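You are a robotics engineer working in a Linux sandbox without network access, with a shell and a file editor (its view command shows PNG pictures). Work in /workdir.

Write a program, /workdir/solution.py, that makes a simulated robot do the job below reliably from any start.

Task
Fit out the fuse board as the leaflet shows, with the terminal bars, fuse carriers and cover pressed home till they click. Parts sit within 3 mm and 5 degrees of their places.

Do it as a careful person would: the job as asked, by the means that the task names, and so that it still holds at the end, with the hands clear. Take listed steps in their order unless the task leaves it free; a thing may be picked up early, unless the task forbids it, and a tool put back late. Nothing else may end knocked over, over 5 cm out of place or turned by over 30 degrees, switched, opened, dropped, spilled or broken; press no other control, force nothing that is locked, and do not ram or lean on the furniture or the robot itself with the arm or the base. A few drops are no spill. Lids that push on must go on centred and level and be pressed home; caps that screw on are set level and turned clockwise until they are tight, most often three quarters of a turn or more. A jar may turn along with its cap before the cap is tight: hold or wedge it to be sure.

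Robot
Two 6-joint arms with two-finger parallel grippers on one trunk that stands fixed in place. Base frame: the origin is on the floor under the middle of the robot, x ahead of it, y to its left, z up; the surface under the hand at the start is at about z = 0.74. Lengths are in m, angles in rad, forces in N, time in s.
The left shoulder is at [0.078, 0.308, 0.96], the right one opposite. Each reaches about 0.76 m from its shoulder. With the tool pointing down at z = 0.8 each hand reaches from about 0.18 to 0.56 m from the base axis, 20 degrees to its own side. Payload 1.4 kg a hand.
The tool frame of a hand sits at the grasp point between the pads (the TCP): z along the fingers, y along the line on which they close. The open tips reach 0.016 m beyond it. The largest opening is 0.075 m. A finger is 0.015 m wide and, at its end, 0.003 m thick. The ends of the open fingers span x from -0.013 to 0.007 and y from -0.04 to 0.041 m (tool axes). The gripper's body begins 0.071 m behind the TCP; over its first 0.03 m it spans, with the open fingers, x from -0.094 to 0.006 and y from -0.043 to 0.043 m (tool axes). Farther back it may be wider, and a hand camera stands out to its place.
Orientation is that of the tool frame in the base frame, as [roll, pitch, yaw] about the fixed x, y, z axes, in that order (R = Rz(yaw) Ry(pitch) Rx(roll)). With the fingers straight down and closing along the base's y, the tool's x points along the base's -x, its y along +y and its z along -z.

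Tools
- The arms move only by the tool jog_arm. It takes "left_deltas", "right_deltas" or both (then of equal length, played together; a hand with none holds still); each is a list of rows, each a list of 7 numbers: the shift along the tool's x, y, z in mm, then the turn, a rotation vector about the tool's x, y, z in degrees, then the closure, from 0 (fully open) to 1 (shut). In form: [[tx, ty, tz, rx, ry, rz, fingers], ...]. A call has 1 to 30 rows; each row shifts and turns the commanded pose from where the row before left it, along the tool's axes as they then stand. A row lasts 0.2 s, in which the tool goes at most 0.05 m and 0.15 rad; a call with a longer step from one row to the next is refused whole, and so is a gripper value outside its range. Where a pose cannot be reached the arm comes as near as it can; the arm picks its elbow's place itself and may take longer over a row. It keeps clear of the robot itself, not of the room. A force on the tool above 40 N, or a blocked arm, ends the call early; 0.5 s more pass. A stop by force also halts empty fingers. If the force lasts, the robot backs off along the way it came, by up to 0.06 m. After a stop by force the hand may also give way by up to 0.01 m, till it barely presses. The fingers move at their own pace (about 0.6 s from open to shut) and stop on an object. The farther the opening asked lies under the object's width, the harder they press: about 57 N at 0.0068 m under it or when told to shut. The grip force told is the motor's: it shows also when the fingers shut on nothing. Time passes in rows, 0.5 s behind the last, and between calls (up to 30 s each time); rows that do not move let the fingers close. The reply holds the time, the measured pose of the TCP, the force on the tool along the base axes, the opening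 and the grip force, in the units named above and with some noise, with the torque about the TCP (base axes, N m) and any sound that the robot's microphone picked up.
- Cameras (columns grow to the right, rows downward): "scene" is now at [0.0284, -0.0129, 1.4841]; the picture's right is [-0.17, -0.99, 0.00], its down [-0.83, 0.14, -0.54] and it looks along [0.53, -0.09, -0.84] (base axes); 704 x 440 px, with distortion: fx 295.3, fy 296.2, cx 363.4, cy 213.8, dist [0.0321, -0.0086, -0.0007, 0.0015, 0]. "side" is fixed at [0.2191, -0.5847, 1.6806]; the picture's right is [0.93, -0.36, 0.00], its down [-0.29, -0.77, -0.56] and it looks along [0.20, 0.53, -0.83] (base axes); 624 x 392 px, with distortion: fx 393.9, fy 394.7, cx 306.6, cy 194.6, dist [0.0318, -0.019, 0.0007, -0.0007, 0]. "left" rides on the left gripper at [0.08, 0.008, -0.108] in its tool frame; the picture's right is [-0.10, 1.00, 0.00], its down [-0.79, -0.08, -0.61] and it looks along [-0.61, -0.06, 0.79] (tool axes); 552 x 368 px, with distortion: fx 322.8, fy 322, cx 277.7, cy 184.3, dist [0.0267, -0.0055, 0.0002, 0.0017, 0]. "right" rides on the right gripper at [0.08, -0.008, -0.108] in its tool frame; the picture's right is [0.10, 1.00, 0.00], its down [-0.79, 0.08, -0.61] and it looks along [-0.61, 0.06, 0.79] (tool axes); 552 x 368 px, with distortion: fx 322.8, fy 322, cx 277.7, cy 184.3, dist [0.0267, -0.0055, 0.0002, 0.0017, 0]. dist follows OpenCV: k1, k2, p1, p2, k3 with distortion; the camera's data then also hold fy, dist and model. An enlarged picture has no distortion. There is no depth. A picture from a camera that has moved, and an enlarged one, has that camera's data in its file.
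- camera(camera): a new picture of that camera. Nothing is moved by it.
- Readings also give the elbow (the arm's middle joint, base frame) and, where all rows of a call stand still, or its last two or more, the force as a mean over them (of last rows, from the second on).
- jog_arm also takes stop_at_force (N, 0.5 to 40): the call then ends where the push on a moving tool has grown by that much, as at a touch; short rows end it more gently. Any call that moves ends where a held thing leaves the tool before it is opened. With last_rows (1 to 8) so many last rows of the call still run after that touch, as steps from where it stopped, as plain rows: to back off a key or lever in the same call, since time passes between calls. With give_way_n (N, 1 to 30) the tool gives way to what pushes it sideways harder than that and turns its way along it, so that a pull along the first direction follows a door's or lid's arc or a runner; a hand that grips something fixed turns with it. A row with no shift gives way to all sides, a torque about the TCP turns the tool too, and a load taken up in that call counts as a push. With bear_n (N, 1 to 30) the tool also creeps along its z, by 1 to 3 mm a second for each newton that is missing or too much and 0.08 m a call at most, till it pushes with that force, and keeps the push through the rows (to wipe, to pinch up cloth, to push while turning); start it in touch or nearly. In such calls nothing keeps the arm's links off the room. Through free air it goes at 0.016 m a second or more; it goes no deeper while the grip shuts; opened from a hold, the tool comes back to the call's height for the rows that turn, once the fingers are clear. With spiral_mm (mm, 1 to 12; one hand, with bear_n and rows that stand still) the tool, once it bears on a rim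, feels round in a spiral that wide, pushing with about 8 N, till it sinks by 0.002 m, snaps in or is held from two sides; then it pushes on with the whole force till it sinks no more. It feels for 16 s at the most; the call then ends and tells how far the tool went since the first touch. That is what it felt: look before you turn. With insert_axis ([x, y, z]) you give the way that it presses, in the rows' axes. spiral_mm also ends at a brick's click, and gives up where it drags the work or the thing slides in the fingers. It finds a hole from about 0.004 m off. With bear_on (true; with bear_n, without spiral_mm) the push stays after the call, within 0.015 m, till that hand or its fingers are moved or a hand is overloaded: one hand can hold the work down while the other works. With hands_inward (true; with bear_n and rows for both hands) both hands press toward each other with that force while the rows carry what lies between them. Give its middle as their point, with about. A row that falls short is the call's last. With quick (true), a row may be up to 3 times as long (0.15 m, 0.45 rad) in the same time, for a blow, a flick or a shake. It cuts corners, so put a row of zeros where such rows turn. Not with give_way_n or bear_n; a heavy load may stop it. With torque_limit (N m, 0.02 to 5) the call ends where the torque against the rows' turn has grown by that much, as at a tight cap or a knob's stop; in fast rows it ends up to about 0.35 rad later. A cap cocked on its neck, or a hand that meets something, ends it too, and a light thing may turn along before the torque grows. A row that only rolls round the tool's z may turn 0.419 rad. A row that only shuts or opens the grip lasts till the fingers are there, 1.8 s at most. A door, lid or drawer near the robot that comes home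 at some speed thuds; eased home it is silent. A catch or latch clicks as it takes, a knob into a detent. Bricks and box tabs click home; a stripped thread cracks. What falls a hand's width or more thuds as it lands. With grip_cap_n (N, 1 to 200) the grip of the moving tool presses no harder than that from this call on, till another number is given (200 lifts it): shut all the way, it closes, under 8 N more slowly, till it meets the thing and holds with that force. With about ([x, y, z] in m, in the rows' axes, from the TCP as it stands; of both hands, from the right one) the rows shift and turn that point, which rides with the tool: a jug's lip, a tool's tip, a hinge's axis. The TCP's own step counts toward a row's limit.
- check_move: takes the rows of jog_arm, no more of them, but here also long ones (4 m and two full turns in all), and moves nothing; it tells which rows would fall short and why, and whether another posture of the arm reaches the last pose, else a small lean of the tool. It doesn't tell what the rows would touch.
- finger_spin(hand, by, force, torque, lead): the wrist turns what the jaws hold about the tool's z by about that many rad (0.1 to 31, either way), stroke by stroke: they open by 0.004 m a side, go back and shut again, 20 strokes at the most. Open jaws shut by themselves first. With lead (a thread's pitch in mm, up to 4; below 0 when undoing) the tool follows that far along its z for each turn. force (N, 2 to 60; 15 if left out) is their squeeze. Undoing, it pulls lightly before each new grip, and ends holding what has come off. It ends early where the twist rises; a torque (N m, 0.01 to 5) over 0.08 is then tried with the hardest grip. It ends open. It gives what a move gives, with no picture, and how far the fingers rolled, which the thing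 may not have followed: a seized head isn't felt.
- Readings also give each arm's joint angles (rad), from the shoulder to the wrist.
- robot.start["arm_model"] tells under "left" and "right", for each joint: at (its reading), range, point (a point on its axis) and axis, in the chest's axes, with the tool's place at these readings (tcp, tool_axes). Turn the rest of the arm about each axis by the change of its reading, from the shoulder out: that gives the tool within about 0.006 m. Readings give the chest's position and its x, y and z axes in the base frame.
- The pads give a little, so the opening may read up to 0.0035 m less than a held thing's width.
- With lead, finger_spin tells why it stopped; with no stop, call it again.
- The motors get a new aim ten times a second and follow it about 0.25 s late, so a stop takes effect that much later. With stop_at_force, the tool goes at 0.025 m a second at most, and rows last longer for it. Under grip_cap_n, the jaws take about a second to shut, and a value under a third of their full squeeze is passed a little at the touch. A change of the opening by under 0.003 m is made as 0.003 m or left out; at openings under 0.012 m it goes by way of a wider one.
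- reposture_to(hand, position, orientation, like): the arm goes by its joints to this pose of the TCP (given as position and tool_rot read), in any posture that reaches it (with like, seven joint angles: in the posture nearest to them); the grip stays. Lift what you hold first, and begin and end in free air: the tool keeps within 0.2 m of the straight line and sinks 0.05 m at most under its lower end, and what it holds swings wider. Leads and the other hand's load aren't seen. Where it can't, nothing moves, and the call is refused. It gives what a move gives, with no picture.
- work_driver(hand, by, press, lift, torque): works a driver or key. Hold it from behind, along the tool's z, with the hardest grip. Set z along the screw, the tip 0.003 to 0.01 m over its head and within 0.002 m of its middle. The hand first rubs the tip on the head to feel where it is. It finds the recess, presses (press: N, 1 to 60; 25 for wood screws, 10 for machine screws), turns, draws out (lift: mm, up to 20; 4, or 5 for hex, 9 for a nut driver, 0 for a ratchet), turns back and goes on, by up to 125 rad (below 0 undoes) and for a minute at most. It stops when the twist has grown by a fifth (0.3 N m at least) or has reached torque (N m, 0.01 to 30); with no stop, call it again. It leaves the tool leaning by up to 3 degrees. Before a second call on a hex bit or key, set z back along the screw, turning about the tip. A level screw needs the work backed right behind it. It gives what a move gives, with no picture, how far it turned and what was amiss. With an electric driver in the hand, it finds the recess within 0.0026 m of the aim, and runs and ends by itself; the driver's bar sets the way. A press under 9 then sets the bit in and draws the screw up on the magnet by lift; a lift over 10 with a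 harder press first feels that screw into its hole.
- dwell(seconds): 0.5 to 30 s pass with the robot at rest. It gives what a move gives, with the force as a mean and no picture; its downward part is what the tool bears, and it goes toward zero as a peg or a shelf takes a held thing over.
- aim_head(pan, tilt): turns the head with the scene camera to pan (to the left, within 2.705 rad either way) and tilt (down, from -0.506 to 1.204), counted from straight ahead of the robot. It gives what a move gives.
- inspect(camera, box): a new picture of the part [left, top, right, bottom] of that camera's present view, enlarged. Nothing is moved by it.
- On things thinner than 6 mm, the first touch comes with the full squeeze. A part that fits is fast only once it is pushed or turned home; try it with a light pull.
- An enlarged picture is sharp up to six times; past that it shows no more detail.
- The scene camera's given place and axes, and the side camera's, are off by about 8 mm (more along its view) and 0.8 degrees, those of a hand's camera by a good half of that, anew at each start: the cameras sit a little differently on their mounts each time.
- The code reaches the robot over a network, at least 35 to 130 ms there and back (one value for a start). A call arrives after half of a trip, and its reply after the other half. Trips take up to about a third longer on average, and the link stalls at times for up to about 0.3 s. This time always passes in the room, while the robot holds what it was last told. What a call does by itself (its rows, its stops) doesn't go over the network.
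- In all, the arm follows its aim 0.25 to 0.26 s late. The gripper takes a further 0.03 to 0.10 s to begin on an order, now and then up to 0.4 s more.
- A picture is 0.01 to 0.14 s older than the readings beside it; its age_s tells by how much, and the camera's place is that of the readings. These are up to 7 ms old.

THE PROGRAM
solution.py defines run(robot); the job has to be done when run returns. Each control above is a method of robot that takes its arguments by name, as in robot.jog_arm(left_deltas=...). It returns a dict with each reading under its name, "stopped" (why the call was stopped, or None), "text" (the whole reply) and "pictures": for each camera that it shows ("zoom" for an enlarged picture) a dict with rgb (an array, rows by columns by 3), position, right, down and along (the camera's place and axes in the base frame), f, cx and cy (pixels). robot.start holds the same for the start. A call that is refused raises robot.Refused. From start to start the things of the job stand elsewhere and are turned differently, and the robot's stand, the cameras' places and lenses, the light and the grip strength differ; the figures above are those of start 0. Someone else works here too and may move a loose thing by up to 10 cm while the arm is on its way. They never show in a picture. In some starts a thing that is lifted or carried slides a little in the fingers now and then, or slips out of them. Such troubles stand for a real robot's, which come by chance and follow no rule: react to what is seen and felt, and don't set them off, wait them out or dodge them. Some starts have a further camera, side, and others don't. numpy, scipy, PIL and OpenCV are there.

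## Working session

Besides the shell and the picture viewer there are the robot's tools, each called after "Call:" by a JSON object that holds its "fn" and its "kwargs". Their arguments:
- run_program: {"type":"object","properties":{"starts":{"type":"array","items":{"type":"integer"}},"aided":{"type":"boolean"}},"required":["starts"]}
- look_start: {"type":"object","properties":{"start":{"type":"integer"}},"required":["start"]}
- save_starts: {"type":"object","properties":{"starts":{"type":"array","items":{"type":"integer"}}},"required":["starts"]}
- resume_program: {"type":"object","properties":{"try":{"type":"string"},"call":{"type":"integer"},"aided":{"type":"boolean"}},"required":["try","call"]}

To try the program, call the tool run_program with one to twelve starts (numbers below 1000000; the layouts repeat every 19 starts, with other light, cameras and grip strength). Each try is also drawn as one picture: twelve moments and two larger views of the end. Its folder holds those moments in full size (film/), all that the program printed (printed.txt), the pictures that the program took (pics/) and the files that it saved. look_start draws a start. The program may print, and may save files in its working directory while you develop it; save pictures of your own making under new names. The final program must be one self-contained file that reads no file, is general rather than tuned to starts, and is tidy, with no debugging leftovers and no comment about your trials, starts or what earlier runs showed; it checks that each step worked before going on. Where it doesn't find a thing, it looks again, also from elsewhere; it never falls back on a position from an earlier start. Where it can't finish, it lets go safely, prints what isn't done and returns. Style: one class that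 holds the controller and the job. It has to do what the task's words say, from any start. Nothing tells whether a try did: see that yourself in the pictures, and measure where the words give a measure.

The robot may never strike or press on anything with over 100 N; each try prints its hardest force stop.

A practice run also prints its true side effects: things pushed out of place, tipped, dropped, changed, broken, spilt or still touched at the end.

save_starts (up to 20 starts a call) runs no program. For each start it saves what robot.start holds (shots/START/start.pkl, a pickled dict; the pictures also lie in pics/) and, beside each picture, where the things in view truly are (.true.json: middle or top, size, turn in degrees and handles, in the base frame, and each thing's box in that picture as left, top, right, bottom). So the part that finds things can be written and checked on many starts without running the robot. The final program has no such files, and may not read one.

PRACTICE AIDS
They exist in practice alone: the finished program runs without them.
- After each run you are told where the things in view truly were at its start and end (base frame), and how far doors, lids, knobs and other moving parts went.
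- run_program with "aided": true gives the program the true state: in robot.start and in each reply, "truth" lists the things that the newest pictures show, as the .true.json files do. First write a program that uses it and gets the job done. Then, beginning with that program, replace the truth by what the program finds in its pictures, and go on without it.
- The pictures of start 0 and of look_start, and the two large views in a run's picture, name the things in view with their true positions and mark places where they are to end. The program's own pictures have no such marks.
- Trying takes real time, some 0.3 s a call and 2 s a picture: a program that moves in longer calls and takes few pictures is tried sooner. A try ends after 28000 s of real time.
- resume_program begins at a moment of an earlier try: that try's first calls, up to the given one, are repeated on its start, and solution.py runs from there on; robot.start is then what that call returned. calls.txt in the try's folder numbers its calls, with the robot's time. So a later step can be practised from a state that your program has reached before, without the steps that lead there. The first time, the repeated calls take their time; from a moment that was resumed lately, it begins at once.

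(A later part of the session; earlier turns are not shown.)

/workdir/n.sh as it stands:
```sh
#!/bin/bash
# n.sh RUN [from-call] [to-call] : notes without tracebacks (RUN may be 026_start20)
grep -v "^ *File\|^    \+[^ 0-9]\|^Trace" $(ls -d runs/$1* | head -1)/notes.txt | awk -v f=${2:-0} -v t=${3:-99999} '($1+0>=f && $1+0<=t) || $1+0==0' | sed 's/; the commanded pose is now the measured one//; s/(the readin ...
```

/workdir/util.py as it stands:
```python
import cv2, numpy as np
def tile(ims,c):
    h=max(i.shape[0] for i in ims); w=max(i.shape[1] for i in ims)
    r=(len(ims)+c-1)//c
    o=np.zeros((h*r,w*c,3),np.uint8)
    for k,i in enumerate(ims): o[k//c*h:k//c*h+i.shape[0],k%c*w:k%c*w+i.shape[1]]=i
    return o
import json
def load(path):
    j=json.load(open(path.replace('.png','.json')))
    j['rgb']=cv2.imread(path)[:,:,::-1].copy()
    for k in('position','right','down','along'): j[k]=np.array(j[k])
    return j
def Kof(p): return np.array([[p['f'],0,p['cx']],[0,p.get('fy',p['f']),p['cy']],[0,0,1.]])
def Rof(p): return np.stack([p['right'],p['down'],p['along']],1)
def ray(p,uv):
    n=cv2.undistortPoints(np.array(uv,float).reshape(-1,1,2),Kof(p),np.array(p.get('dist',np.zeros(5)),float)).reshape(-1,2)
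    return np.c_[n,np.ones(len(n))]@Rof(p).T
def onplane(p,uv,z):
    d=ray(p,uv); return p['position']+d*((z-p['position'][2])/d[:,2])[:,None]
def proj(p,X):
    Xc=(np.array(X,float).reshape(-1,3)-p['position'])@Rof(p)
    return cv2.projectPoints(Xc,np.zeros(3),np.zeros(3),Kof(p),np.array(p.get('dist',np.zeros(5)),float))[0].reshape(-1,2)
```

Call:
{"fn": "run_program", "kwargs": {"starts": [143,144,145,146,147,148,149,150,151,152,153,154]}}

```text
start 143: the program ran to its end; ended at 1502 s after 762 calls; force stops 0; side effects: none; picture: runs/056_start143/film.png
truly, at the start (base frame, m): green fuse shield middle [0.416, 0.286, 0.747], turned -72.0 degrees; red fuse shield middle [0.589, 0.334, 0.747], turned -90.0 degrees; white fuse shield middle [0.428, 0.402, 0.747], turned -89.0 degrees; blue fuse shield middle [0.334, 0.128, 0.747], turned -61.0 degrees; red fuse shield middle [0.489, 0.275, 0.747], turned -113.0 degrees; yellow fuse shield middle [0.576, 0.278, 0.747], turned -92.0 degrees; white fuse shield middle [0.582, 0.419, 0.747], turned -114.0 degrees; blue fuse shield middle [0.664, 0.19, 0.747], turned -121.0 degrees; green fuse carrier middle [0.346, -0.343, 0.767], turned -122.0 degrees; red fuse carrier middle [0.428, -0.21, 0.767], turned -122.0 degrees; white fuse carrier middle [0.469, -0.297, 0.767], turned -122.0 degrees; blue fuse carrier middle [0.374, -0.299, 0.767], turned -122.0 degrees; red fuse carrier middle [0.414, -0.385, 0.767], turned -122.0 degrees; yellow fuse carrier middle [0.496, -0.252, 0.767], turned -122.0 degrees; white fuse carrier middle [0.401, -0.255, 0.767], turned -122.0 degrees; blue fuse carrier middle [0.442, -0.341, 0.767], turned -122.0 degrees
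truly, at the end (base frame, m): green fuse shield middle [0.528, 0.128, 0.788], turned -90.0 degrees; red fuse shield middle [0.528, 0.016, 0.788], turned -90.0 degrees; white fuse shield middle [0.528, 0.072, 0.788], turned -90.0 degrees; blue fuse shield middle [0.528, 0.044, 0.788], turned -90.0 degrees; red fuse shield middle [0.528, 0.1, 0.788], turned -90.0 degrees; yellow fuse shield middle [0.528, -0.012, 0.788], turned -90.0 degrees; white fuse shield middle [0.528, -0.04, 0.788], turned -90.0 degrees; blue fuse shield middle [0.528, -0.068, 0.788], turned -90.0 degrees; green fuse carrier middle [0.528, 0.129, 0.796], turned -90.0 degrees; red fuse carrier middle [0.528, 0.1, 0.796], turned -90.0 degrees; white fuse carrier middle [0.528, -0.039, 0.796], turned -90.0 degrees; blue fuse carrier middle [0.528, 0.045, 0.797], turned -90.0 degrees; red fuse carrier middle [0.528, 0.017, 0.796], turned -90.0 degrees; yellow fuse carrier middle [0.528, -0.011, 0.797], turned -90.0 degrees; white fuse carrier middle [0.528, 0.071, 0.796], turned -91.0 degrees; blue fuse carrier middle [0.528, -0.067, 0.796], turned -90.0 degrees
terminal bar 1: the right arm was stopped: stopped in row 7 (right hand): the held thing left the tool; the commanded pose is now the measured one
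cover: the left arm cannot reach [535.  22. 881.]
cover: the left arm cannot reach [529.  21. 898.]
cover: the left arm cannot reach [529.  21. 898.]
cover: the left arm cannot reach [529.  21. 898.]
cover: the cover is not in
The fuse board is fitted out.

start 144: the program ran to its end; ended at 1401 s after 717 calls; force stops 0; side effects: none; picture: runs/056_start144/film.png
truly, at the start (base frame, m): green fuse shield middle [0.395, 0.228, 0.747], turned -70.0 degrees; red fuse shield middle [0.565, 0.344, 0.747], turned -92.0 degrees; white fuse shield middle [0.381, 0.398, 0.747], turned -102.0 degrees; blue fuse shield middle [0.466, 0.237, 0.747], turned -94.0 degrees; red fuse shield middle [0.549, 0.296, 0.747], turned -106.0 degrees; yellow fuse shield middle [0.415, 0.296, 0.747], turned -89.0 degrees; white fuse shield middle [0.512, 0.433, 0.747], turned -111.0 degrees; blue fuse shield middle [0.546, 0.235, 0.747], turned -83.0 degrees; green fuse carrier middle [0.377, -0.398, 0.767], turned -76.0 degrees; red fuse carrier middle [0.34, -0.247, 0.767], turned -76.0 degrees; white fuse carrier middle [0.43, -0.278, 0.767], turned -76.0 degrees; blue fuse carrier middle [0.365, -0.348, 0.767], turned -76.0 degrees; red fuse carrier middle [0.455, -0.379, 0.767], turned -76.0 degrees; yellow fuse carrier middle [0.418, -0.228, 0.767], turned -76.0 degrees; white fuse carrier middle [0.352, -0.297, 0.767], turned -76.0 degrees; blue fuse carrier middle [0.443, -0.329, 0.767], turned -76.0 degrees
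truly, at the end (base frame, m): green fuse shield middle [0.528, 0.128, 0.788], turned -90.0 degrees; red fuse shield middle [0.528, 0.016, 0.788], turned -90.0 degrees; white fuse shield middle [0.528, -0.04, 0.788], turned -90.0 degrees; blue fuse shield middle [0.528, -0.068, 0.788], turned -90.0 degrees; red fuse shield middle [0.528, 0.1, 0.788], turned -90.0 degrees; yellow fuse shield middle [0.528, -0.012, 0.788], turned -90.0 degrees; white fuse shield middle [0.528, 0.072, 0.788], turned -90.0 degrees; blue fuse shield middle [0.528, 0.044, 0.788], turned -90.0 degrees; green fuse carrier middle [0.528, 0.129, 0.797], turned -90.0 degrees; red fuse carrier middle [0.528, 0.017, 0.796], turned -90.0 degrees; white fuse carrier middle [0.528, 0.073, 0.797], turned -90.0 degrees; blue fuse carrier middle [0.528, -0.067, 0.796], turned -90.0 degrees; red fuse carrier middle [0.528, 0.101, 0.796], turned -90.0 degrees; yellow fuse carrier middle [0.528, -0.011, 0.796], turned -90.0 degrees; white fuse carrier middle [0.528, -0.039, 0.796], turned -90.0 degrees; blue fuse carrier middle [0.528, 0.045, 0.796], turned -90.0 degrees
The fuse board is fitted out.

start 145: the program ran to its end; ended at 1293 s after 672 calls; force stops 0; side effects: none; picture: runs/056_start145/film.png
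truly, at the start (base frame, m): green fuse shield middle [0.374, 0.182, 0.747], turned -119.0 degrees; red fuse shield middle [0.636, 0.235, 0.747], turned -126.0 degrees; white fuse shield middle [0.377, 0.415, 0.747], turned -113.0 degrees; blue fuse shield middle [0.49, 0.277, 0.747], turned -94.0 degrees; red fuse shield middle [0.638, 0.317, 0.747], turned -120.0 degrees; yellow fuse shield middle [0.372, 0.351, 0.747], turned -116.0 degrees; white fuse shield middle [0.59, 0.416, 0.747], turned -89.0 degrees; blue fuse shield middle [0.518, 0.217, 0.747], turned -79.0 degrees; green fuse carrier middle [0.351, -0.374, 0.767], turned -104.0 degrees; red fuse carrier middle [0.387, -0.223, 0.767], turned -104.0 degrees; white fuse carrier middle [0.453, -0.292, 0.767], turned -104.0 degrees; blue fuse carrier middle [0.363, -0.324, 0.767], turned -104.0 degrees; red fuse carrier middle [0.428, -0.393, 0.767], turned -104.0 degrees; yellow fuse carrier middle [0.465, -0.242, 0.767], turned -104.0 degrees; white fuse carrier middle [0.375, -0.273, 0.767], turned -104.0 degrees; blue fuse carrier middle [0.441, -0.343, 0.767], turned -104.0 degrees
truly, at the end (base frame, m): green fuse shield middle [0.528, 0.128, 0.788], turned -90.0 degrees; red fuse shield middle [0.528, 0.1, 0.788], turned -90.0 degrees; white fuse shield middle [0.528, 0.072, 0.788], turned -90.0 degrees; blue fuse shield middle [0.528, 0.044, 0.788], turned -90.0 degrees; red fuse shield middle [0.528, 0.016, 0.788], turned -90.0 degrees; yellow fuse shield middle [0.528, -0.012, 0.788], turned -90.0 degrees; white fuse shield middle [0.528, -0.04, 0.788], turned -90.0 degrees; blue fuse shield middle [0.528, -0.068, 0.788], turned -90.0 degrees; green fuse carrier middle [0.528, 0.129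, 0.797], turned -90.0 degrees; red fuse carrier middle [0.528, 0.101, 0.796], turned -90.0 degrees; white fuse carrier middle [0.528, 0.073, 0.796], turned -90.0 degrees; blue fuse carrier middle [0.528, 0.045, 0.796], turned -91.0 degrees; red fuse carrier middle [0.528, 0.017, 0.797], turned -90.0 degrees; yellow fuse carrier middle [0.528, -0.011, 0.796], turned -90.0 degrees; white fuse carrier middle [0.528, -0.039, 0.796], turned -91.0 degrees; blue fuse carrier middle [0.528, -0.067, 0.796], turned -90.0 degrees
The fuse board is fitted out.

start 146: the program ran to its end; ended at 1296 s after 652 calls; force stops 0; side effects: none; picture: runs/056_start146/film.png
truly, at the start (base frame, m): green fuse shield middle [0.466, 0.294, 0.747], turned -74.0 degrees; red fuse shield middle [0.586, 0.337, 0.747], turned -88.0 degrees; white fuse shield middle [0.391, 0.362, 0.747], turned -106.0 degrees; blue fuse shield middle [0.392, 0.253, 0.747], turned -122.0 degrees; red fuse shield middle [0.465, 0.214, 0.747], turned -100.0 degrees; yellow fuse shield middle [0.485, 0.386, 0.747], turned -116.0 degrees; white fuse shield middle [0.587, 0.389, 0.747], turned -95.0 degrees; blue fuse shield middle [0.564, 0.22, 0.747], turned -89.0 degrees; green fuse carrier middle [0.372, -0.409, 0.767], turned -105.0 degrees; red fuse carrier middle [0.412, -0.258, 0.767], turned -105.0 degrees; white fuse carrier middle [0.476, -0.329, 0.767], turned -105.0 degrees; blue fuse carrier middle [0.386, -0.359, 0.767], turned -105.0 degrees; red fuse carrier middle [0.45, -0.429, 0.767], turned -105.0 degrees; yellow fuse carrier middle [0.489, -0.278, 0.767], turned -105.0 degrees; white fuse carrier middle [0.399, -0.309, 0.767], turned -105.0 degrees;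 blue fuse carrier middle [0.463, -0.379, 0.767], turned -105.0 degrees
truly, at the end (base frame, m): green fuse shield middle [0.528, 0.128, 0.788], turned -90.0 degrees; red fuse shield middle [0.528, 0.016, 0.788], turned -90.0 degrees; white fuse shield middle [0.528, 0.072, 0.788], turned -90.0 degrees; blue fuse shield middle [0.528, 0.044, 0.788], turned -90.0 degrees; red fuse shield middle [0.528, 0.1, 0.788], turned -90.0 degrees; yellow fuse shield middle [0.528, -0.012, 0.788], turned -90.0 degrees; white fuse shield middle [0.528, -0.04, 0.788], turned -90.0 degrees; blue fuse shield middle [0.528, -0.068, 0.788], turned -90.0 degrees; green fuse carrier middle [0.528, 0.129, 0.797], turned -90.0 degrees; red fuse carrier middle [0.528, 0.101, 0.797], turned -90.0 degrees; white fuse carrier middle [0.528, -0.039, 0.796], turned -90.0 degrees; blue fuse carrier middle [0.528, -0.068, 0.796], turned -90.0 degrees; red fuse carrier middle [0.528, 0.017, 0.796], turned -90.0 degrees; yellow fuse carrier middle [0.528, -0.011, 0.797], turned -90.0 degrees; white fuse carrier middle [0.528, 0.073, 0.796], turned -90.0 degrees; blue fuse carrier middle [0.528, 0.045, 0.796], turned -90.0 degrees
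The fuse board is fitted out.

start 147: the program ran to its end; ended at 1437 s after 700 calls; force stops 0; side effects: none; picture: runs/056_start147/film.png
truly, at the start (base frame, m): green fuse shield middle [0.336, 0.272, 0.747], turned -98.0 degrees; red fuse shield middle [0.553, 0.347, 0.747], turned -84.0 degrees; white fuse shield middle [0.523, 0.445, 0.747], turned -96.0 degrees; blue fuse shield middle [0.459, 0.284, 0.747], turned -110.0 degrees; red fuse shield middle [0.491, 0.215, 0.747], turned -89.0 degrees; yellow fuse shield middle [0.462, 0.372, 0.747], turned -77.0 degrees; white fuse shield middle [0.61, 0.432, 0.747], turned -75.0 degrees; blue fuse shield middle [0.589, 0.224, 0.747], turned -114.0 degrees; green fuse carrier middle [0.515, -0.423, 0.767], turned -79.0 degrees; red fuse carrier middle [0.486, -0.27, 0.767], turned -79.0 degrees; white fuse carrier middle [0.574, -0.306, 0.767], turned -79.0 degrees; blue fuse carrier middle [0.505, -0.372, 0.767], turned -79.0 degrees; red fuse carrier middle [0.593, -0.408, 0.767], turned -79.0 degrees; yellow fuse carrier middle [0.564, -0.255, 0.767], turned -79.0 degrees; white fuse carrier middle [0.495, -0.321, 0.767], turned -79.0 degrees; blue fuse carrier middle [0.584, -0.357, 0.767], turned -79.0 degrees
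truly, at the end (base frame, m): green fuse shield middle [0.528, 0.128, 0.788], turned -90.0 degrees; red fuse shield middle [0.528, 0.1, 0.788], turned -90.0 degrees; white fuse shield middle [0.528, 0.072, 0.788], turned -90.0 degrees; blue fuse shield middle [0.528, 0.044, 0.788], turned -90.0 degrees; red fuse shield middle [0.528, 0.016, 0.788], turned -90.0 degrees; yellow fuse shield middle [0.528, -0.012, 0.788], turned -90.0 degrees; white fuse shield middle [0.528, -0.04, 0.788], turned -90.0 degrees; blue fuse shield middle [0.528, -0.068, 0.788], turned -90.0 degrees; green fuse carrier middle [0.528, 0.129, 0.796], turned -90.0 degrees; red fuse carrier middle [0.528, 0.101, 0.797], turned -90.0 degrees; white fuse carrier middle [0.528, 0.073, 0.796], turned -90.0 degrees; blue fuse carrier middle [0.528, -0.068, 0.796], turned -91.0 degrees; red fuse carrier middle [0.528, 0.017, 0.796], turned -90.0 degrees; yellow fuse carrier middle [0.528, -0.011, 0.797], turned -90.0 degrees; white fuse carrier middle [0.528, -0.039, 0.796], turned -90.0 degrees; blue fuse carrier middle [0.528, 0.045, 0.796], turned -90.0 degrees
terminal bar 1: the brass bar is not where it was
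The fuse board is fitted out.

start 148: the program ran to its end; ended at 1283 s after 657 calls; force stops 0; side effects: none; picture: runs/056_start148/film.png
truly, at the start (base frame, m): green fuse shield middle [0.382, 0.214, 0.747], turned -57.0 degrees; red fuse shield middle [0.558, 0.336, 0.747], turned -68.0 degrees; white fuse shield middle [0.47, 0.29, 0.747], turned -62.0 degrees; blue fuse shield middle [0.463, 0.224, 0.747], turned -97.0 degrees; red fuse shield middle [0.589, 0.283, 0.747], turned -75.0 degrees; yellow fuse shield middle [0.374, 0.329, 0.747], turned -116.0 degrees; white fuse shield middle [0.514, 0.42, 0.747], turned -113.0 degrees; blue fuse shield middle [0.556, 0.227, 0.747], turned -71.0 degrees; green fuse carrier middle [0.34, -0.331, 0.767], turned -118.0 degrees; red fuse carrier middle [0.413, -0.193, 0.767], turned -118.0 degrees; white fuse carrier middle [0.459, -0.277, 0.767], turned -118.0 degrees; blue fuse carrier middle [0.364, -0.285, 0.767], turned -118.0 degrees; red fuse carrier middle [0.41, -0.368, 0.767], turned -118.0 degrees; yellow fuse carrier middle [0.484, -0.231, 0.767], turned -118.0 degrees; white fuse carrier middle [0.389, -0.239, 0.767], turned -118.0 degrees; blue fuse carrier middle [0.435, -0.322, 0.767], turned -118.0 degrees
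truly, at the end (base frame, m): green fuse shield middle [0.528, 0.128, 0.788], turned -90.0 degrees; red fuse shield middle [0.528, 0.1, 0.788], turned -90.0 degrees; white fuse shield middle [0.528, 0.072, 0.788], turned -90.0 degrees; blue fuse shield middle [0.528, -0.068, 0.788], turned -90.0 degrees; red fuse shield middle [0.528, 0.016, 0.788], turned -90.0 degrees; yellow fuse shield middle [0.528, -0.012, 0.788], turned -90.0 degrees; white fuse shield middle [0.528, -0.04, 0.788], turned -90.0 degrees; blue fuse shield middle [0.528, 0.044, 0.788], turned -90.0 degrees; green fuse carrier middle [0.528, 0.129, 0.796], turned -90.0 degrees; red fuse carrier middle [0.528, 0.099, 0.796], turned -90.0 degrees; white fuse carrier middle [0.528, -0.039, 0.796], turned -90.0 degrees; blue fuse carrier middle [0.528, 0.045, 0.796], turned -90.0 degrees; red fuse carrier middle [0.528, 0.017, 0.796], turned -90.0 degrees; yellow fuse carrier middle [0.528, -0.011, 0.796], turned -90.0 degrees; white fuse carrier middle [0.528, 0.072, 0.797], turned -90.0 degrees; blue fuse carrier middle [0.528, -0.067, 0.796], turned -90.0 degrees
The fuse board is fitted out.

start 149: the program ran to its end; ended at 1406 s after 697 calls; force stops 0; side effects: none; picture: runs/056_start149/film.png
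truly, at the start (base frame, m): green fuse shield middle [0.396, 0.202, 0.747], turned -81.0 degrees; red fuse shield middle [0.588, 0.346, 0.747], turned -80.0 degrees; white fuse shield middle [0.399, 0.262, 0.747], turned -79.0 degrees; blue fuse shield middle [0.385, 0.151, 0.747], turned -74.0 degrees; red fuse shield middle [0.484, 0.208, 0.747], turned -85.0 degrees; yellow fuse shield middle [0.487, 0.278, 0.747], turned -73.0 degrees; white fuse shield middle [0.525, 0.409, 0.747], turned -112.0 degrees; blue fuse shield middle [0.576, 0.248, 0.747], turned -59.0 degrees; green fuse carrier middle [0.499, -0.428, 0.767], turned -68.0 degrees; red fuse carrier middle [0.442, -0.283, 0.767], turned -68.0 degrees; white fuse carrier middle [0.535, -0.302, 0.767], turned -68.0 degrees; blue fuse carrier middle [0.48, -0.38, 0.767], turned -68.0 degrees; red fuse carrier middle [0.574, -0.398, 0.767], turned -68.0 degrees; yellow fuse carrier middle [0.516, -0.253, 0.767], turned -68.0 degrees; white fuse carrier middle [0.461, -0.331, 0.767], turned -68.0 degrees; blue fuse carrier middle [0.555, -0.35, 0.767], turned -68.0 degrees
truly, at the end (base frame, m): green fuse shield middle [0.528, 0.128, 0.788], turned -90.0 degrees; red fuse shield middle [0.528, 0.016, 0.789], turned -90.0 degrees; white fuse shield middle [0.528, -0.04, 0.788], turned -90.0 degrees; blue fuse shield middle [0.528, -0.068, 0.788], turned -90.0 degrees; red fuse shield middle [0.528, 0.1, 0.788], turned -90.0 degrees; yellow fuse shield middle [0.528, -0.012, 0.788], turned -90.0 degrees; white fuse shield middle [0.528, 0.072, 0.788], turned -90.0 degrees; blue fuse shield middle [0.528, 0.044, 0.788], turned -90.0 degrees; green fuse carrier middle [0.528, 0.129, 0.797], turned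 -90.0 degrees; red fuse carrier middle [0.528, 0.101, 0.797], turned -90.0 degrees; white fuse carrier middle [0.528, 0.073, 0.796], turned -90.0 degrees; blue fuse carrier middle [0.528, 0.045, 0.796], turned -91.0 degrees; red fuse carrier middle [0.528, 0.017, 0.797], turned -91.0 degrees; yellow fuse carrier middle [0.528, -0.011, 0.797], turned -90.0 degrees; white fuse carrier middle [0.528, -0.039, 0.796], turned -90.0 degrees; blue fuse carrier middle [0.528, -0.067, 0.796], turned -90.0 degrees
The fuse board is fitted out.

start 150: the program ran to its end; ended at 1458 s after 718 calls; force stops 0; side effects: none; picture: runs/056_start150/film.png
truly, at the start (base frame, m): green fuse shield middle [0.383, 0.224, 0.747], turned -62.0 degrees; red fuse shield middle [0.547, 0.34, 0.747], turned -92.0 degrees; white fuse shield middle [0.398, 0.381, 0.747], turned -71.0 degrees; blue fuse shield middle [0.375, 0.134, 0.747], turned -123.0 degrees; red fuse shield middle [0.687, 0.164, 0.747], turned -115.0 degrees; yellow fuse shield middle [0.474, 0.302, 0.747], turned -79.0 degrees; white fuse shield middle [0.554, 0.412, 0.747], turned -126.0 degrees; blue fuse shield middle [0.545, 0.249, 0.747], turned -78.0 degrees; green fuse carrier middle [0.504, -0.41, 0.767], turned -69.0 degrees; red fuse carrier middle [0.449, -0.264, 0.767], turned -69.0 degrees; white fuse carrier middle [0.542, -0.284, 0.767], turned -69.0 degrees; blue fuse carrier middle [0.486, -0.361, 0.767], turned -69.0 degrees; red fuse carrier middle [0.579, -0.382, 0.767], turned -69.0 degrees; yellow fuse carrier middle [0.524, -0.236, 0.767], turned -69.0 degrees; white fuse carrier middle [0.467, -0.313, 0.767], turned -69.0 degrees; blue fuse carrier middle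 [0.561, -0.333, 0.767], turned -69.0 degrees
truly, at the end (base frame, m): green fuse shield middle [0.528, 0.128, 0.788], turned -90.0 degrees; red fuse shield middle [0.528, 0.1, 0.788], turned -90.0 degrees; white fuse shield middle [0.528, -0.04, 0.788], turned -90.0 degrees; blue fuse shield middle [0.528, 0.044, 0.788], turned -90.0 degrees; red fuse shield middle [0.528, 0.016, 0.788], turned -90.0 degrees; yellow fuse shield middle [0.528, -0.012, 0.788], turned -90.0 degrees; white fuse shield middle [0.528, 0.072, 0.788], turned -90.0 degrees; blue fuse shield middle [0.528, -0.068, 0.788], turned -90.0 degrees; green fuse carrier middle [0.528, 0.129, 0.796], turned -90.0 degrees; red fuse carrier middle [0.528, 0.101, 0.796], turned -90.0 degrees; white fuse carrier middle [0.528, -0.039, 0.796], turned -90.0 degrees; blue fuse carrier middle [0.528, -0.067, 0.796], turned -90.0 degrees; red fuse carrier middle [0.528, 0.017, 0.796], turned -90.0 degrees; yellow fuse carrier middle [0.528, -0.011, 0.797], turned -90.0 degrees; white fuse carrier middle [0.528, 0.073, 0.797], turned -90.0 degrees; blue fuse carrier middle [0.528, 0.045, 0.796], turned -90.0 degrees
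The fuse board is fitted out.

start 151: the program ran to its end; ended at 1355 s after 686 calls; force stops 0; side effects: none; picture: runs/056_start151/film.png
truly, at the start (base frame, m): green fuse shield middle [0.395, 0.204, 0.747], turned -76.0 degrees; red fuse shield middle [0.551, 0.335, 0.747], turned -84.0 degrees; white fuse shield middle [0.439, 0.407, 0.747], turned -110.0 degrees; blue fuse shield middle [0.458, 0.26, 0.747], turned -74.0 degrees; red fuse shield middle [0.538, 0.288, 0.747], turned -104.0 degrees; yellow fuse shield middle [0.46, 0.317, 0.747], turned -102.0 degrees; white fuse shield middle [0.539, 0.418, 0.747], turned -83.0 degrees; blue fuse shield middle [0.504, 0.214, 0.747], turned -86.0 degrees; green fuse carrier middle [0.46, -0.389, 0.767], turned -84.0 degrees; red fuse carrier middle [0.445, -0.234, 0.767], turned -84.0 degrees; white fuse carrier middle [0.53, -0.278, 0.767], turned -84.0 degrees; blue fuse carrier middle [0.455, -0.337, 0.767], turned -84.0 degrees; red fuse carrier middle [0.54, -0.381, 0.767], turned -84.0 degrees; yellow fuse carrier middle [0.525, -0.226, 0.767], turned -84.0 degrees; white fuse carrier middle [0.45, -0.285, 0.767], turned -84.0 degrees; blue fuse carrier middle [0.535, -0.329, 0.767], turned -84.0 degrees
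truly, at the end (base frame, m): green fuse shield middle [0.528, 0.128, 0.788], turned -90.0 degrees; red fuse shield middle [0.528, 0.016, 0.788], turned -90.0 degrees; white fuse shield middle [0.528, -0.04, 0.788], turned -90.0 degrees; blue fuse shield middle [0.528, 0.044, 0.788], turned -90.0 degrees; red fuse shield middle [0.528, 0.1, 0.788], turned -90.0 degrees; yellow fuse shield middle [0.528, -0.012, 0.788], turned -90.0 degrees; white fuse shield middle [0.528, 0.072, 0.788], turned -90.0 degrees; blue fuse shield middle [0.528, -0.068, 0.788], turned -90.0 degrees; green fuse carrier middle [0.528, 0.129, 0.796], turned -91.0 degrees; red fuse carrier middle [0.528, 0.101, 0.796], turned -90.0 degrees; white fuse carrier middle [0.528, 0.073, 0.797], turned -90.0 degrees; blue fuse carrier middle [0.528, -0.067, 0.796], turned -91.0 degrees; red fuse carrier middle [0.528, 0.017, 0.797], turned -90.0 degrees; yellow fuse carrier middle [0.528, -0.011, 0.797], turned -90.0 degrees; white fuse carrier middle [0.528, -0.039, 0.796], turned -90.0 degrees; blue fuse carrier middle [0.528, 0.045, 0.796], turned -91.0 degrees
The fuse board is fitted out.

start 152: the program ran to its end; ended at 1437 s after 718 calls; force stops 0; side effects: none; picture: runs/056_start152/film.png
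truly, at the start (base frame, m): green fuse shield middle [0.379, 0.273, 0.747], turned -100.0 degrees; red fuse shield middle [0.566, 0.333, 0.747], turned -104.0 degrees; white fuse shield middle [0.483, 0.4, 0.747], turned -65.0 degrees; blue fuse shield middle [0.379, 0.107, 0.747], turned -64.0 degrees; red fuse shield middle [0.527, 0.279, 0.747], turned -93.0 degrees; yellow fuse shield middle [0.382, 0.206, 0.747], turned -78.0 degrees; white fuse shield middle [0.483, 0.35, 0.747], turned -84.0 degrees; blue fuse shield middle [0.524, 0.22, 0.747], turned -96.0 degrees; green fuse carrier middle [0.429, -0.437, 0.767], turned -77.0 degrees; red fuse carrier middle [0.394, -0.285, 0.767], turned -77.0 degrees; white fuse carrier middle [0.484, -0.318, 0.767], turned -77.0 degrees; blue fuse carrier middle [0.418, -0.387, 0.767], turned -77.0 degrees; red fuse carrier middle [0.507, -0.419, 0.767], turned -77.0 degrees; yellow fuse carrier middle [0.472, -0.267, 0.767], turned -77.0 degrees; white fuse carrier middle [0.406, -0.336, 0.767], turned -77.0 degrees; blue fuse carrier middle [0.496, -0.369, 0.767], turned -77.0 degrees
truly, at the end (base frame, m): green fuse shield middle [0.528, 0.128, 0.788], turned -90.0 degrees; red fuse shield middle [0.528, 0.1, 0.788], turned -90.0 degrees; white fuse shield middle [0.528, -0.04, 0.788], turned -90.0 degrees; blue fuse shield middle [0.528, 0.044, 0.788], turned -90.0 degrees; red fuse shield middle [0.528, 0.016, 0.788], turned -90.0 degrees; yellow fuse shield middle [0.528, -0.012, 0.788], turned -90.0 degrees; white fuse shield middle [0.528, 0.072, 0.788], turned -90.0 degrees; blue fuse shield middle [0.528, -0.068, 0.788], turned -90.0 degrees; green fuse carrier middle [0.528, 0.129, 0.797], turned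 -90.0 degrees; red fuse carrier middle [0.528, 0.101, 0.796], turned -90.0 degrees; white fuse carrier middle [0.528, -0.039, 0.796], turned -90.0 degrees; blue fuse carrier middle [0.528, -0.067, 0.796], turned -90.0 degrees; red fuse carrier middle [0.528, 0.017, 0.797], turned -90.0 degrees; yellow fuse carrier middle [0.528, -0.011, 0.797], turned -90.0 degrees; white fuse carrier middle [0.528, 0.073, 0.797], turned -90.0 degrees; blue fuse carrier middle [0.528, 0.045, 0.796], turned -90.0 degrees
The fuse board is fitted out.

start 153: the program ran to its end; ended at 1347 s after 674 calls; force stops 0; side effects: none; picture: runs/056_start153/film.png
truly, at the start (base frame, m): green fuse shield middle [0.368, 0.201, 0.747], turned -81.0 degrees; red fuse shield middle [0.545, 0.349, 0.747], turned -90.0 degrees; white fuse shield middle [0.436, 0.297, 0.747], turned -83.0 degrees; blue fuse shield middle [0.409, 0.144, 0.747], turned -102.0 degrees; red fuse shield middle [0.674, 0.167, 0.747], turned -88.0 degrees; yellow fuse shield middle [0.352, 0.286, 0.747], turned -118.0 degrees; white fuse shield middle [0.559, 0.44, 0.747], turned -86.0 degrees; blue fuse shield middle [0.565, 0.251, 0.747], turned -94.0 degrees; green fuse carrier middle [0.43, -0.413, 0.767], turned -84.0 degrees; red fuse carrier middle [0.415, -0.257, 0.767], turned -84.0 degrees; white fuse carrier middle [0.5, -0.301, 0.767], turned -84.0 degrees; blue fuse carrier middle [0.425, -0.361, 0.767], turned -84.0 degrees; red fuse carrier middle [0.51, -0.405, 0.767], turned -84.0 degrees; yellow fuse carrier middle [0.495, -0.25, 0.767], turned -84.0 degrees; white fuse carrier middle [0.42, -0.309, 0.767], turned -84.0 degrees; blue fuse carrier middle [0.505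, -0.353, 0.767], turned -84.0 degrees
truly, at the end (base frame, m): green fuse shield middle [0.528, 0.128, 0.788], turned -90.0 degrees; red fuse shield middle [0.528, 0.1, 0.788], turned -90.0 degrees; white fuse shield middle [0.528, -0.04, 0.788], turned -90.0 degrees; blue fuse shield middle [0.528, -0.068, 0.788], turned -90.0 degrees; red fuse shield middle [0.528, 0.016, 0.788], turned -90.0 degrees; yellow fuse shield middle [0.528, -0.012, 0.788], turned -90.0 degrees; white fuse shield middle [0.528, 0.072, 0.788], turned -90.0 degrees; blue fuse shield middle [0.528, 0.044, 0.788], turned -90.0 degrees; green fuse carrier middle [0.528, 0.129, 0.797], turned -90.0 degrees; red fuse carrier middle [0.528, 0.101, 0.796], turned -90.0 degrees; white fuse carrier middle [0.528, 0.073, 0.797], turned -91.0 degrees; blue fuse carrier middle [0.528, 0.045, 0.796], turned -90.0 degrees; red fuse carrier middle [0.528, 0.017, 0.796], turned -90.0 degrees; yellow fuse carrier middle [0.528, -0.011, 0.797], turned -90.0 degrees; white fuse carrier middle [0.528, -0.039, 0.796], turned -90.0 degrees; blue fuse carrier middle [0.528, -0.067, 0.796], turned -90.0 degrees
The fuse board is fitted out.

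start 154: the program ran to its end; ended at 1322 s after 690 calls; force stops 0; side effects: none; picture: runs/056_start154/film.png
truly, at the start (base frame, m): green fuse shield middle [0.406, 0.278, 0.747], turned -82.0 degrees; red fuse shield middle [0.56, 0.331, 0.747], turned -93.0 degrees; white fuse shield middle [0.412, 0.402, 0.747], turned -92.0 degrees; blue fuse shield middle [0.402, 0.223, 0.747], turned -88.0 degrees; red fuse shield middle [0.5, 0.285, 0.747], turned -99.0 degrees; yellow fuse shield middle [0.378, 0.341, 0.747], turned -114.0 degrees; white fuse shield middle [0.54, 0.389, 0.747], turned -100.0 degrees; blue fuse shield middle [0.537, 0.22, 0.747], turned -88.0 degrees; green fuse carrier middle [0.388, -0.37, 0.767], turned -111.0 degrees; red fuse carrier middle [0.444, -0.224, 0.767], turned -111.0 degrees; white fuse carrier middle [0.5, -0.302, 0.767], turned -111.0 degrees; blue fuse carrier middle [0.407, -0.321, 0.767], turned -111.0 degrees; red fuse carrier middle [0.462, -0.399, 0.767], turned -111.0 degrees; yellow fuse carrier middle [0.519, -0.254, 0.767], turned -111.0 degrees; white fuse carrier middle [0.426, -0.273, 0.767], turned -111.0 degrees; blue fuse carrier middle [0.481, -0.35, 0.767], turned -111.0 degrees
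truly, at the end (base frame, m): green fuse shield middle [0.528, 0.128, 0.788], turned -90.0 degrees; red fuse shield middle [0.528, 0.016, 0.788], turned -90.0 degrees; white fuse shield middle [0.528, -0.04, 0.788], turned -90.0 degrees; blue fuse shield middle [0.528, 0.044, 0.788], turned -90.0 degrees; red fuse shield middle [0.528, 0.1, 0.788], turned -90.0 degrees; yellow fuse shield middle [0.528, -0.012, 0.788], turned -90.0 degrees; white fuse shield middle [0.528, 0.072, 0.788], turned -90.0 degrees; blue fuse shield middle [0.528, -0.068, 0.788], turned -90.0 degrees; green fuse carrier middle [0.528, 0.129, 0.796], turned -91.0 degrees; red fuse carrier middle [0.528, 0.1, 0.797], turned -90.0 degrees; white fuse carrier middle [0.528, -0.039, 0.796], turned -90.0 degrees; blue fuse carrier middle [0.528, 0.045, 0.796], turned -90.0 degrees; red fuse carrier middle [0.528, 0.017, 0.796], turned -90.0 degrees; yellow fuse carrier middle [0.528, -0.011, 0.796], turned -90.0 degrees; white fuse carrier middle [0.528, 0.073, 0.797], turned -90.0 degrees; blue fuse carrier middle [0.528, -0.067, 0.796], turned -90.0 degrees
The fuse board is fitted out.
```

```bash
cd /workdir; cat tmp/ends.py; python3 tmp/ends.py 056; n=$(./n.sh 056_start143 | grep -n "== cover" | head -1 | cut -d: -f1); ./n.sh 056_start143 | tail -n +$n | grep -v stock | cut -c1-150
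```

```text
import sys,cv2,glob,numpy as np
sys.path.insert(0,'/workdir')
from util import tile
ims=[]
for d in sorted(glob.glob(f'runs/{sys.argv[1]}_*')):
    im=cv2.imread(sorted(glob.glob(d+'/film/*.png'))[-1])[60:300,170:520]
    im=cv2.resize(im,None,fx=1.4,fy=1.4,interpolation=cv2.INTER_CUBIC); cv2.putText(im,d[-8:],(3,14),0,.5,(0,0,255)); ims.append(im)
cv2.imwrite('tmp/a.png',tile(ims,4))
ims=[]
for d in sorted(glob.glob(f'runs/{sys.argv[1]}_*')):
    im=cv2.imread(sorted(glob.glob(d+'/pics/*_zoom.png'),key=lambda f:int(f.split('/')[-1].split('_')[0]))[-1])
    im=cv2.resize(im,(490,327),interpolation=cv2.INTER_AREA); cv2.putText(im,d[-8:],(3,14),0,.5,(0,0,255)); ims.append(im)
cv2.imwrite('tmp/b.png',tile(ims,4))
 678  1342 == cover left 25 0 0 74.50 10.00 tilt 0.00
 681  1344 loose 0.89 0.97 [0.6 -2.1 1.1 -0.1 0.1 0.1]
 682  1346   settle [0.5 -0.3 0.3]
 683  1346 loose 0.88 0.91 [0.6 -1.0 0.5 0.0 0.1 -0.2]
 684  1350   settle [1.5 -0.2 1.2]
 685  1352   settle [0.4 -0.0 -0.1]
 686  1353 gripped [0.4 -0.0 -0.1] 59.40
 690  1362   settle [-2.3 0.6 -4.6]
 691  1364   settle [-2.6 0.6 -6.2]
 692  1365   settle [-1.2 0.0 -1.4]
 693  1365 held 0.85 0.90 [0.0 -5.2 0.6 2.2 0.1 -0.1]
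 693  1365 held 0.90 0.86 [0.1 0.7 -5.9 -0.2 0.1 0.0]
 693  1365 board 0.23 0.00 [-1.1 1.5 0.6 -0.2 -0.1 -0.1] [1.7 1.6 1.7 0.4 0.4 0.4]
 694  1368   settle [0.4 -0.9 2.5]
 695  1370   settle [0.3 -0.5 0.6]
 696  1370 held 0.85 0.94 [0.2 0.6 -5.3 0.7 0.3 0.2]
 696  1370 held 0.92 0.94 [0.2 1.5 -6.0 0.6 0.3 0.2]
 696  1370 board 0.63 0.00 [1.6 0.1 -0.5 0.0 0.2 0.2] [1.8 1.7 1.7 0.4 0.4 0.4]
 697  1373   settle [-0.1 1.4 -1.5]
 698  1375   settle [-0.1 0.7 1.5]
 699  1375 held 0.85 0.63 [0.0 -2.6 -2.1 1.6 0.2 -0.0]
 699  1375 held 0.92 0.87 [0.3 0.9 -5.2 1.0 0.3 0.2]
 699  1375 board 0.36 0.00 [0.8 1.0 0.8 -0.2 0.0 0.1] [1.7 1.6 1.7 0.4 0.4 0.4]
 700  1378   settle [-0.2 1.0 1.3]
 701  1378 held 0.85 0.78 [0.0 -4.5 -0.1 2.0 -0.1 -0.1]
 701  1378 held 0.90 0.90 [-0.0 -4.9 2.5 5.2 0.8 0.4]
 701  1378 board 0.19 0.00 [-0.4 0.8 0.5 -0.1 -0.1 -0.0] [1.7 1.6 1.7 0.4 0.4 0.4]
 702  1381   settle [-0.7 -0.2 -2.1]
 704  1389 bear 4 [0.0 0.0] [9.3 -3.7 8.1] [1.2 -1.3 17.0] [0.5 -0.7 0.1] False
 705  1392   settle [-0.9 -0.8 1.1]
 706  1392 held 0.87 0.94 [0.2 0.2 -5.1 0.9 0.3 0.1]
 706  1392 held 0.90 1.00 [0.0 0.6 -6.8 -1.1 0.2 0.0]
 706  1392 board 0.74 0.00 [0.9 2.5 0.2 -0.1 -0.0 0.0] [1.8 1.7 1.7 0.4 0.4 0.4]
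 707  1396   settle [-0.6 1.4 -3.2]
 708  1397   settle [0.1 0.1 -0.5]
 709  1397 held 0.87 0.52 [0.0 -2.2 -2.7 1.5 0.2 -0.1]
 709  1397 held 0.91 0.76 [-0.0 -8.2 5.5 6.0 0.5 0.2]
 709  1397 board 0.28 0.00 [0.0 -0.8 -0.6 0.1 0.0 -0.1] [1.7 1.6 1.7 0.4 0.4 0.4]
 709  1397 mishap the left arm cannot reach [535.  22. 881.]
 711  1401 mishap the left arm cannot reach [529.  21. 898.]
 713  1404 mishap the left arm cannot reach [529.  21. 898.]
 715  1407 mishap the left arm cannot reach [529.  21. 898.]
 716  1409 MISHAP the cover is not in
 720  1418   settle [-1.8 0.7 -0.4]
 722  1421 bear 2 [0.0 0.0] [-2.2 1.4 4.1] [1.4 -0.6 6.6] [0.4 -0.4 -0.1] None
 723  1422 eased [1.6 -0.6 5.7]
 730  1432 survey 1
 731  1435 checkpoint
 731  1435 == cover right 30 0 0 74.50 23.16 tilt 0.00
 736  1447 loose 0.91 1.00 [-1.0 4.1 -0.4 4.5 -0.1 -0.5]
 737  1450   settle [-1.0 1.1 -0.2]
 738  1450 loose 0.90 1.00 [0.2 -0.1 -0.3 -0.1 0.1 -0.1]
 739  1453   settle [-1.2 0.9 2.2]
 740  1455   settle [0.3 0.3 0.1]
 741  1457 gripped [0.3 0.3 0.1] 59.50
 746  1466   settle [-2.3 -0.8 -7.2]
 747  1467   settle [-2.4 -0.6 -7.0]
 748  1469   settle [-0.8 -0.3 -1.0]
 749  1469 held 0.91 0.97 [-0.0 0.1 0.6 -0.1 0.1 -0.2]
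 749  1469 held 0.93 0.97 [-0.0 0.0 0.6 -0.1 0.0 -0.3]
 749  1469 board 0.53 0.53 [-0.2 0.6 -0.3 -0.1 -0.0 0.0] [1.6 1.3 1.5 0.3 0.4 0.3]
 750  1472   settle [-2.0 -1.5 -2.7]
 751  1474   settle [-0.4 0.4 1.2]
 752  1474 held 0.90 0.97 [-0.0 0.2 0.5 -0.1 -0.0 -0.2]
 752  1474 held 0.93 0.97 [-0.0 0.1 0.5 -0.2 -0.1 -0.4]
 752  1474 board 0.63 0.58 [-0.5 0.4 -0.3 -0.1 -0.0 0.1] [0.8 1.2 1.6 0.3 0.4 0.3]
 752  1474 off [-0.5 0.8 49.1]
 754  1483 bear 4 [0.0 0.0] [-3.5 -3.1 2.9] [-1.1 -0.4 4.4] [0.3 0.9 0.2] False
 755  1485 bear 9 [0.0 0.0] [1.8 0.0 8.5] [-0.9 0.6 2.3] [0.3 0.5 -0.0] False
 756  1487 TEXT heard: snap
 756  1487 bear 14 [0.0 0.0] [-4.2 -4.0 11.1] [0.7 -2.1 0.9] [0.3 0.6 -0.2] True
 757  1489 eased [2.2 0.0 -1.0]
 762  1502 cpu 172.23 MB 344.56
```

View /workdir/tmp/a.png

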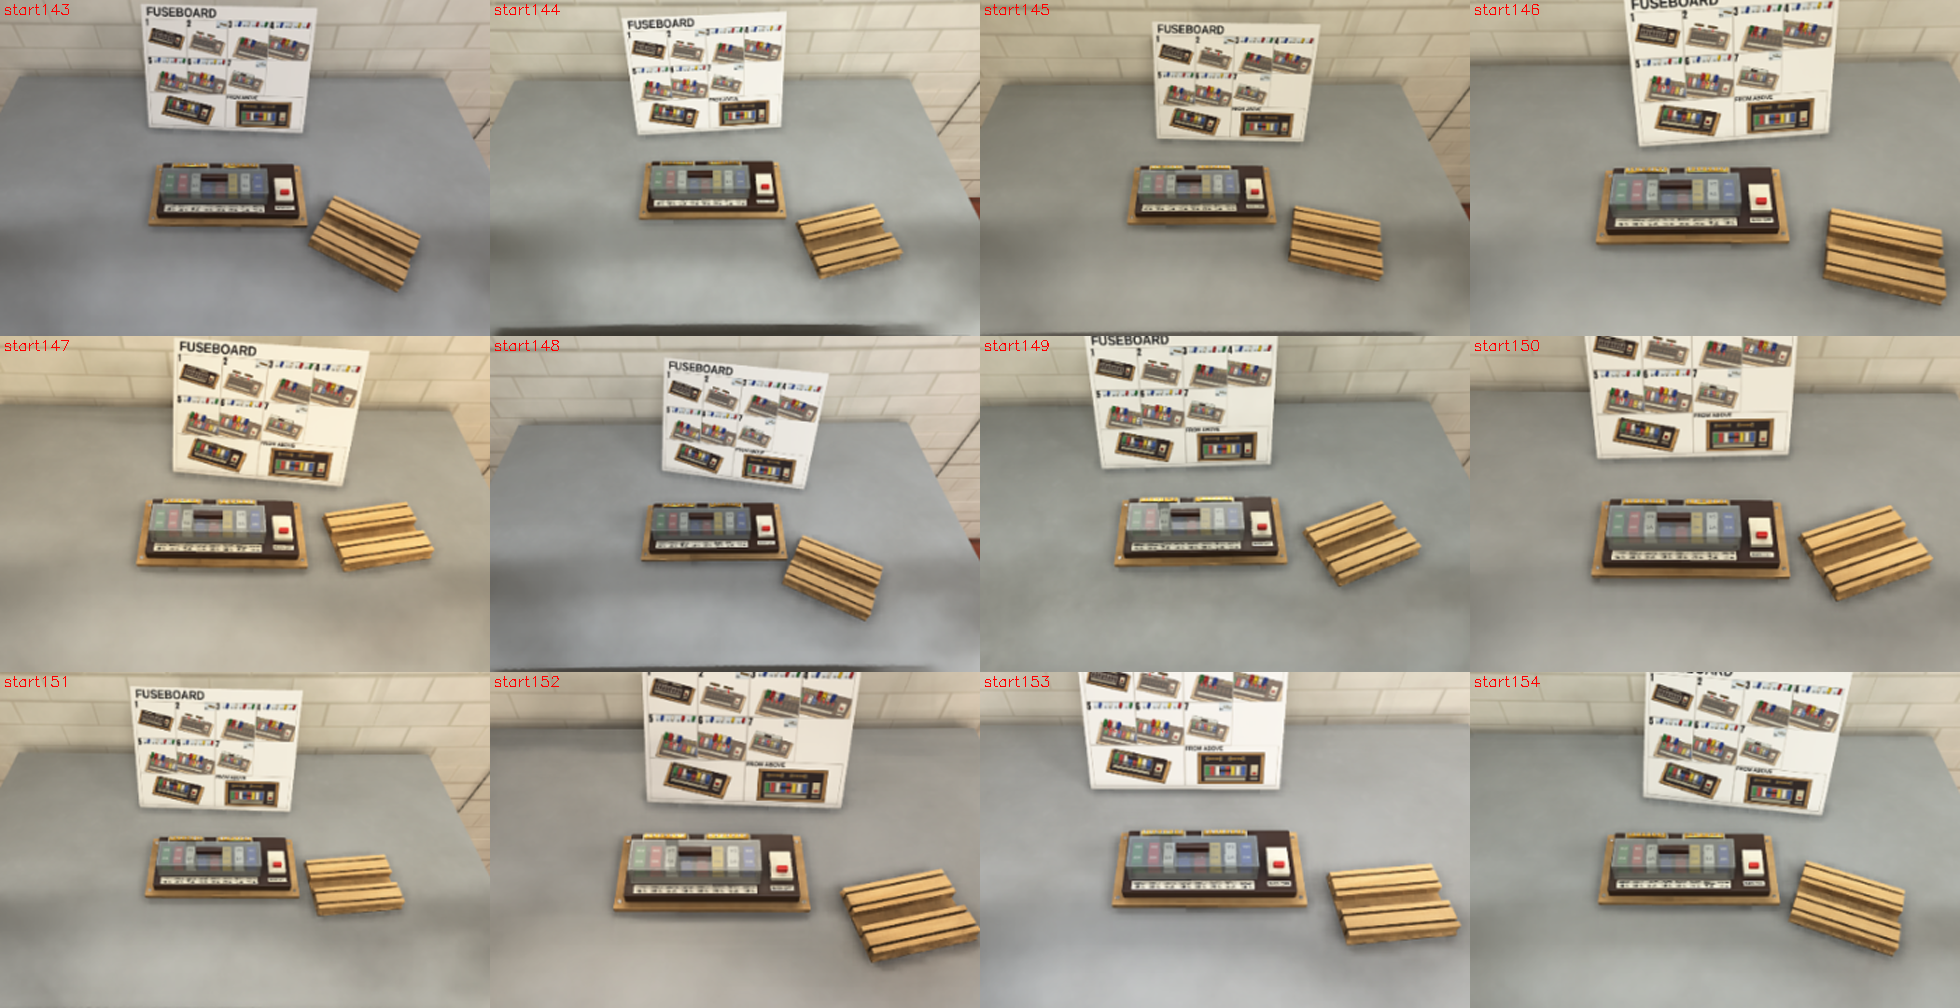

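```bash
cd /workdir; cp -r src tmp/src_056
```

```text
(no output)
```

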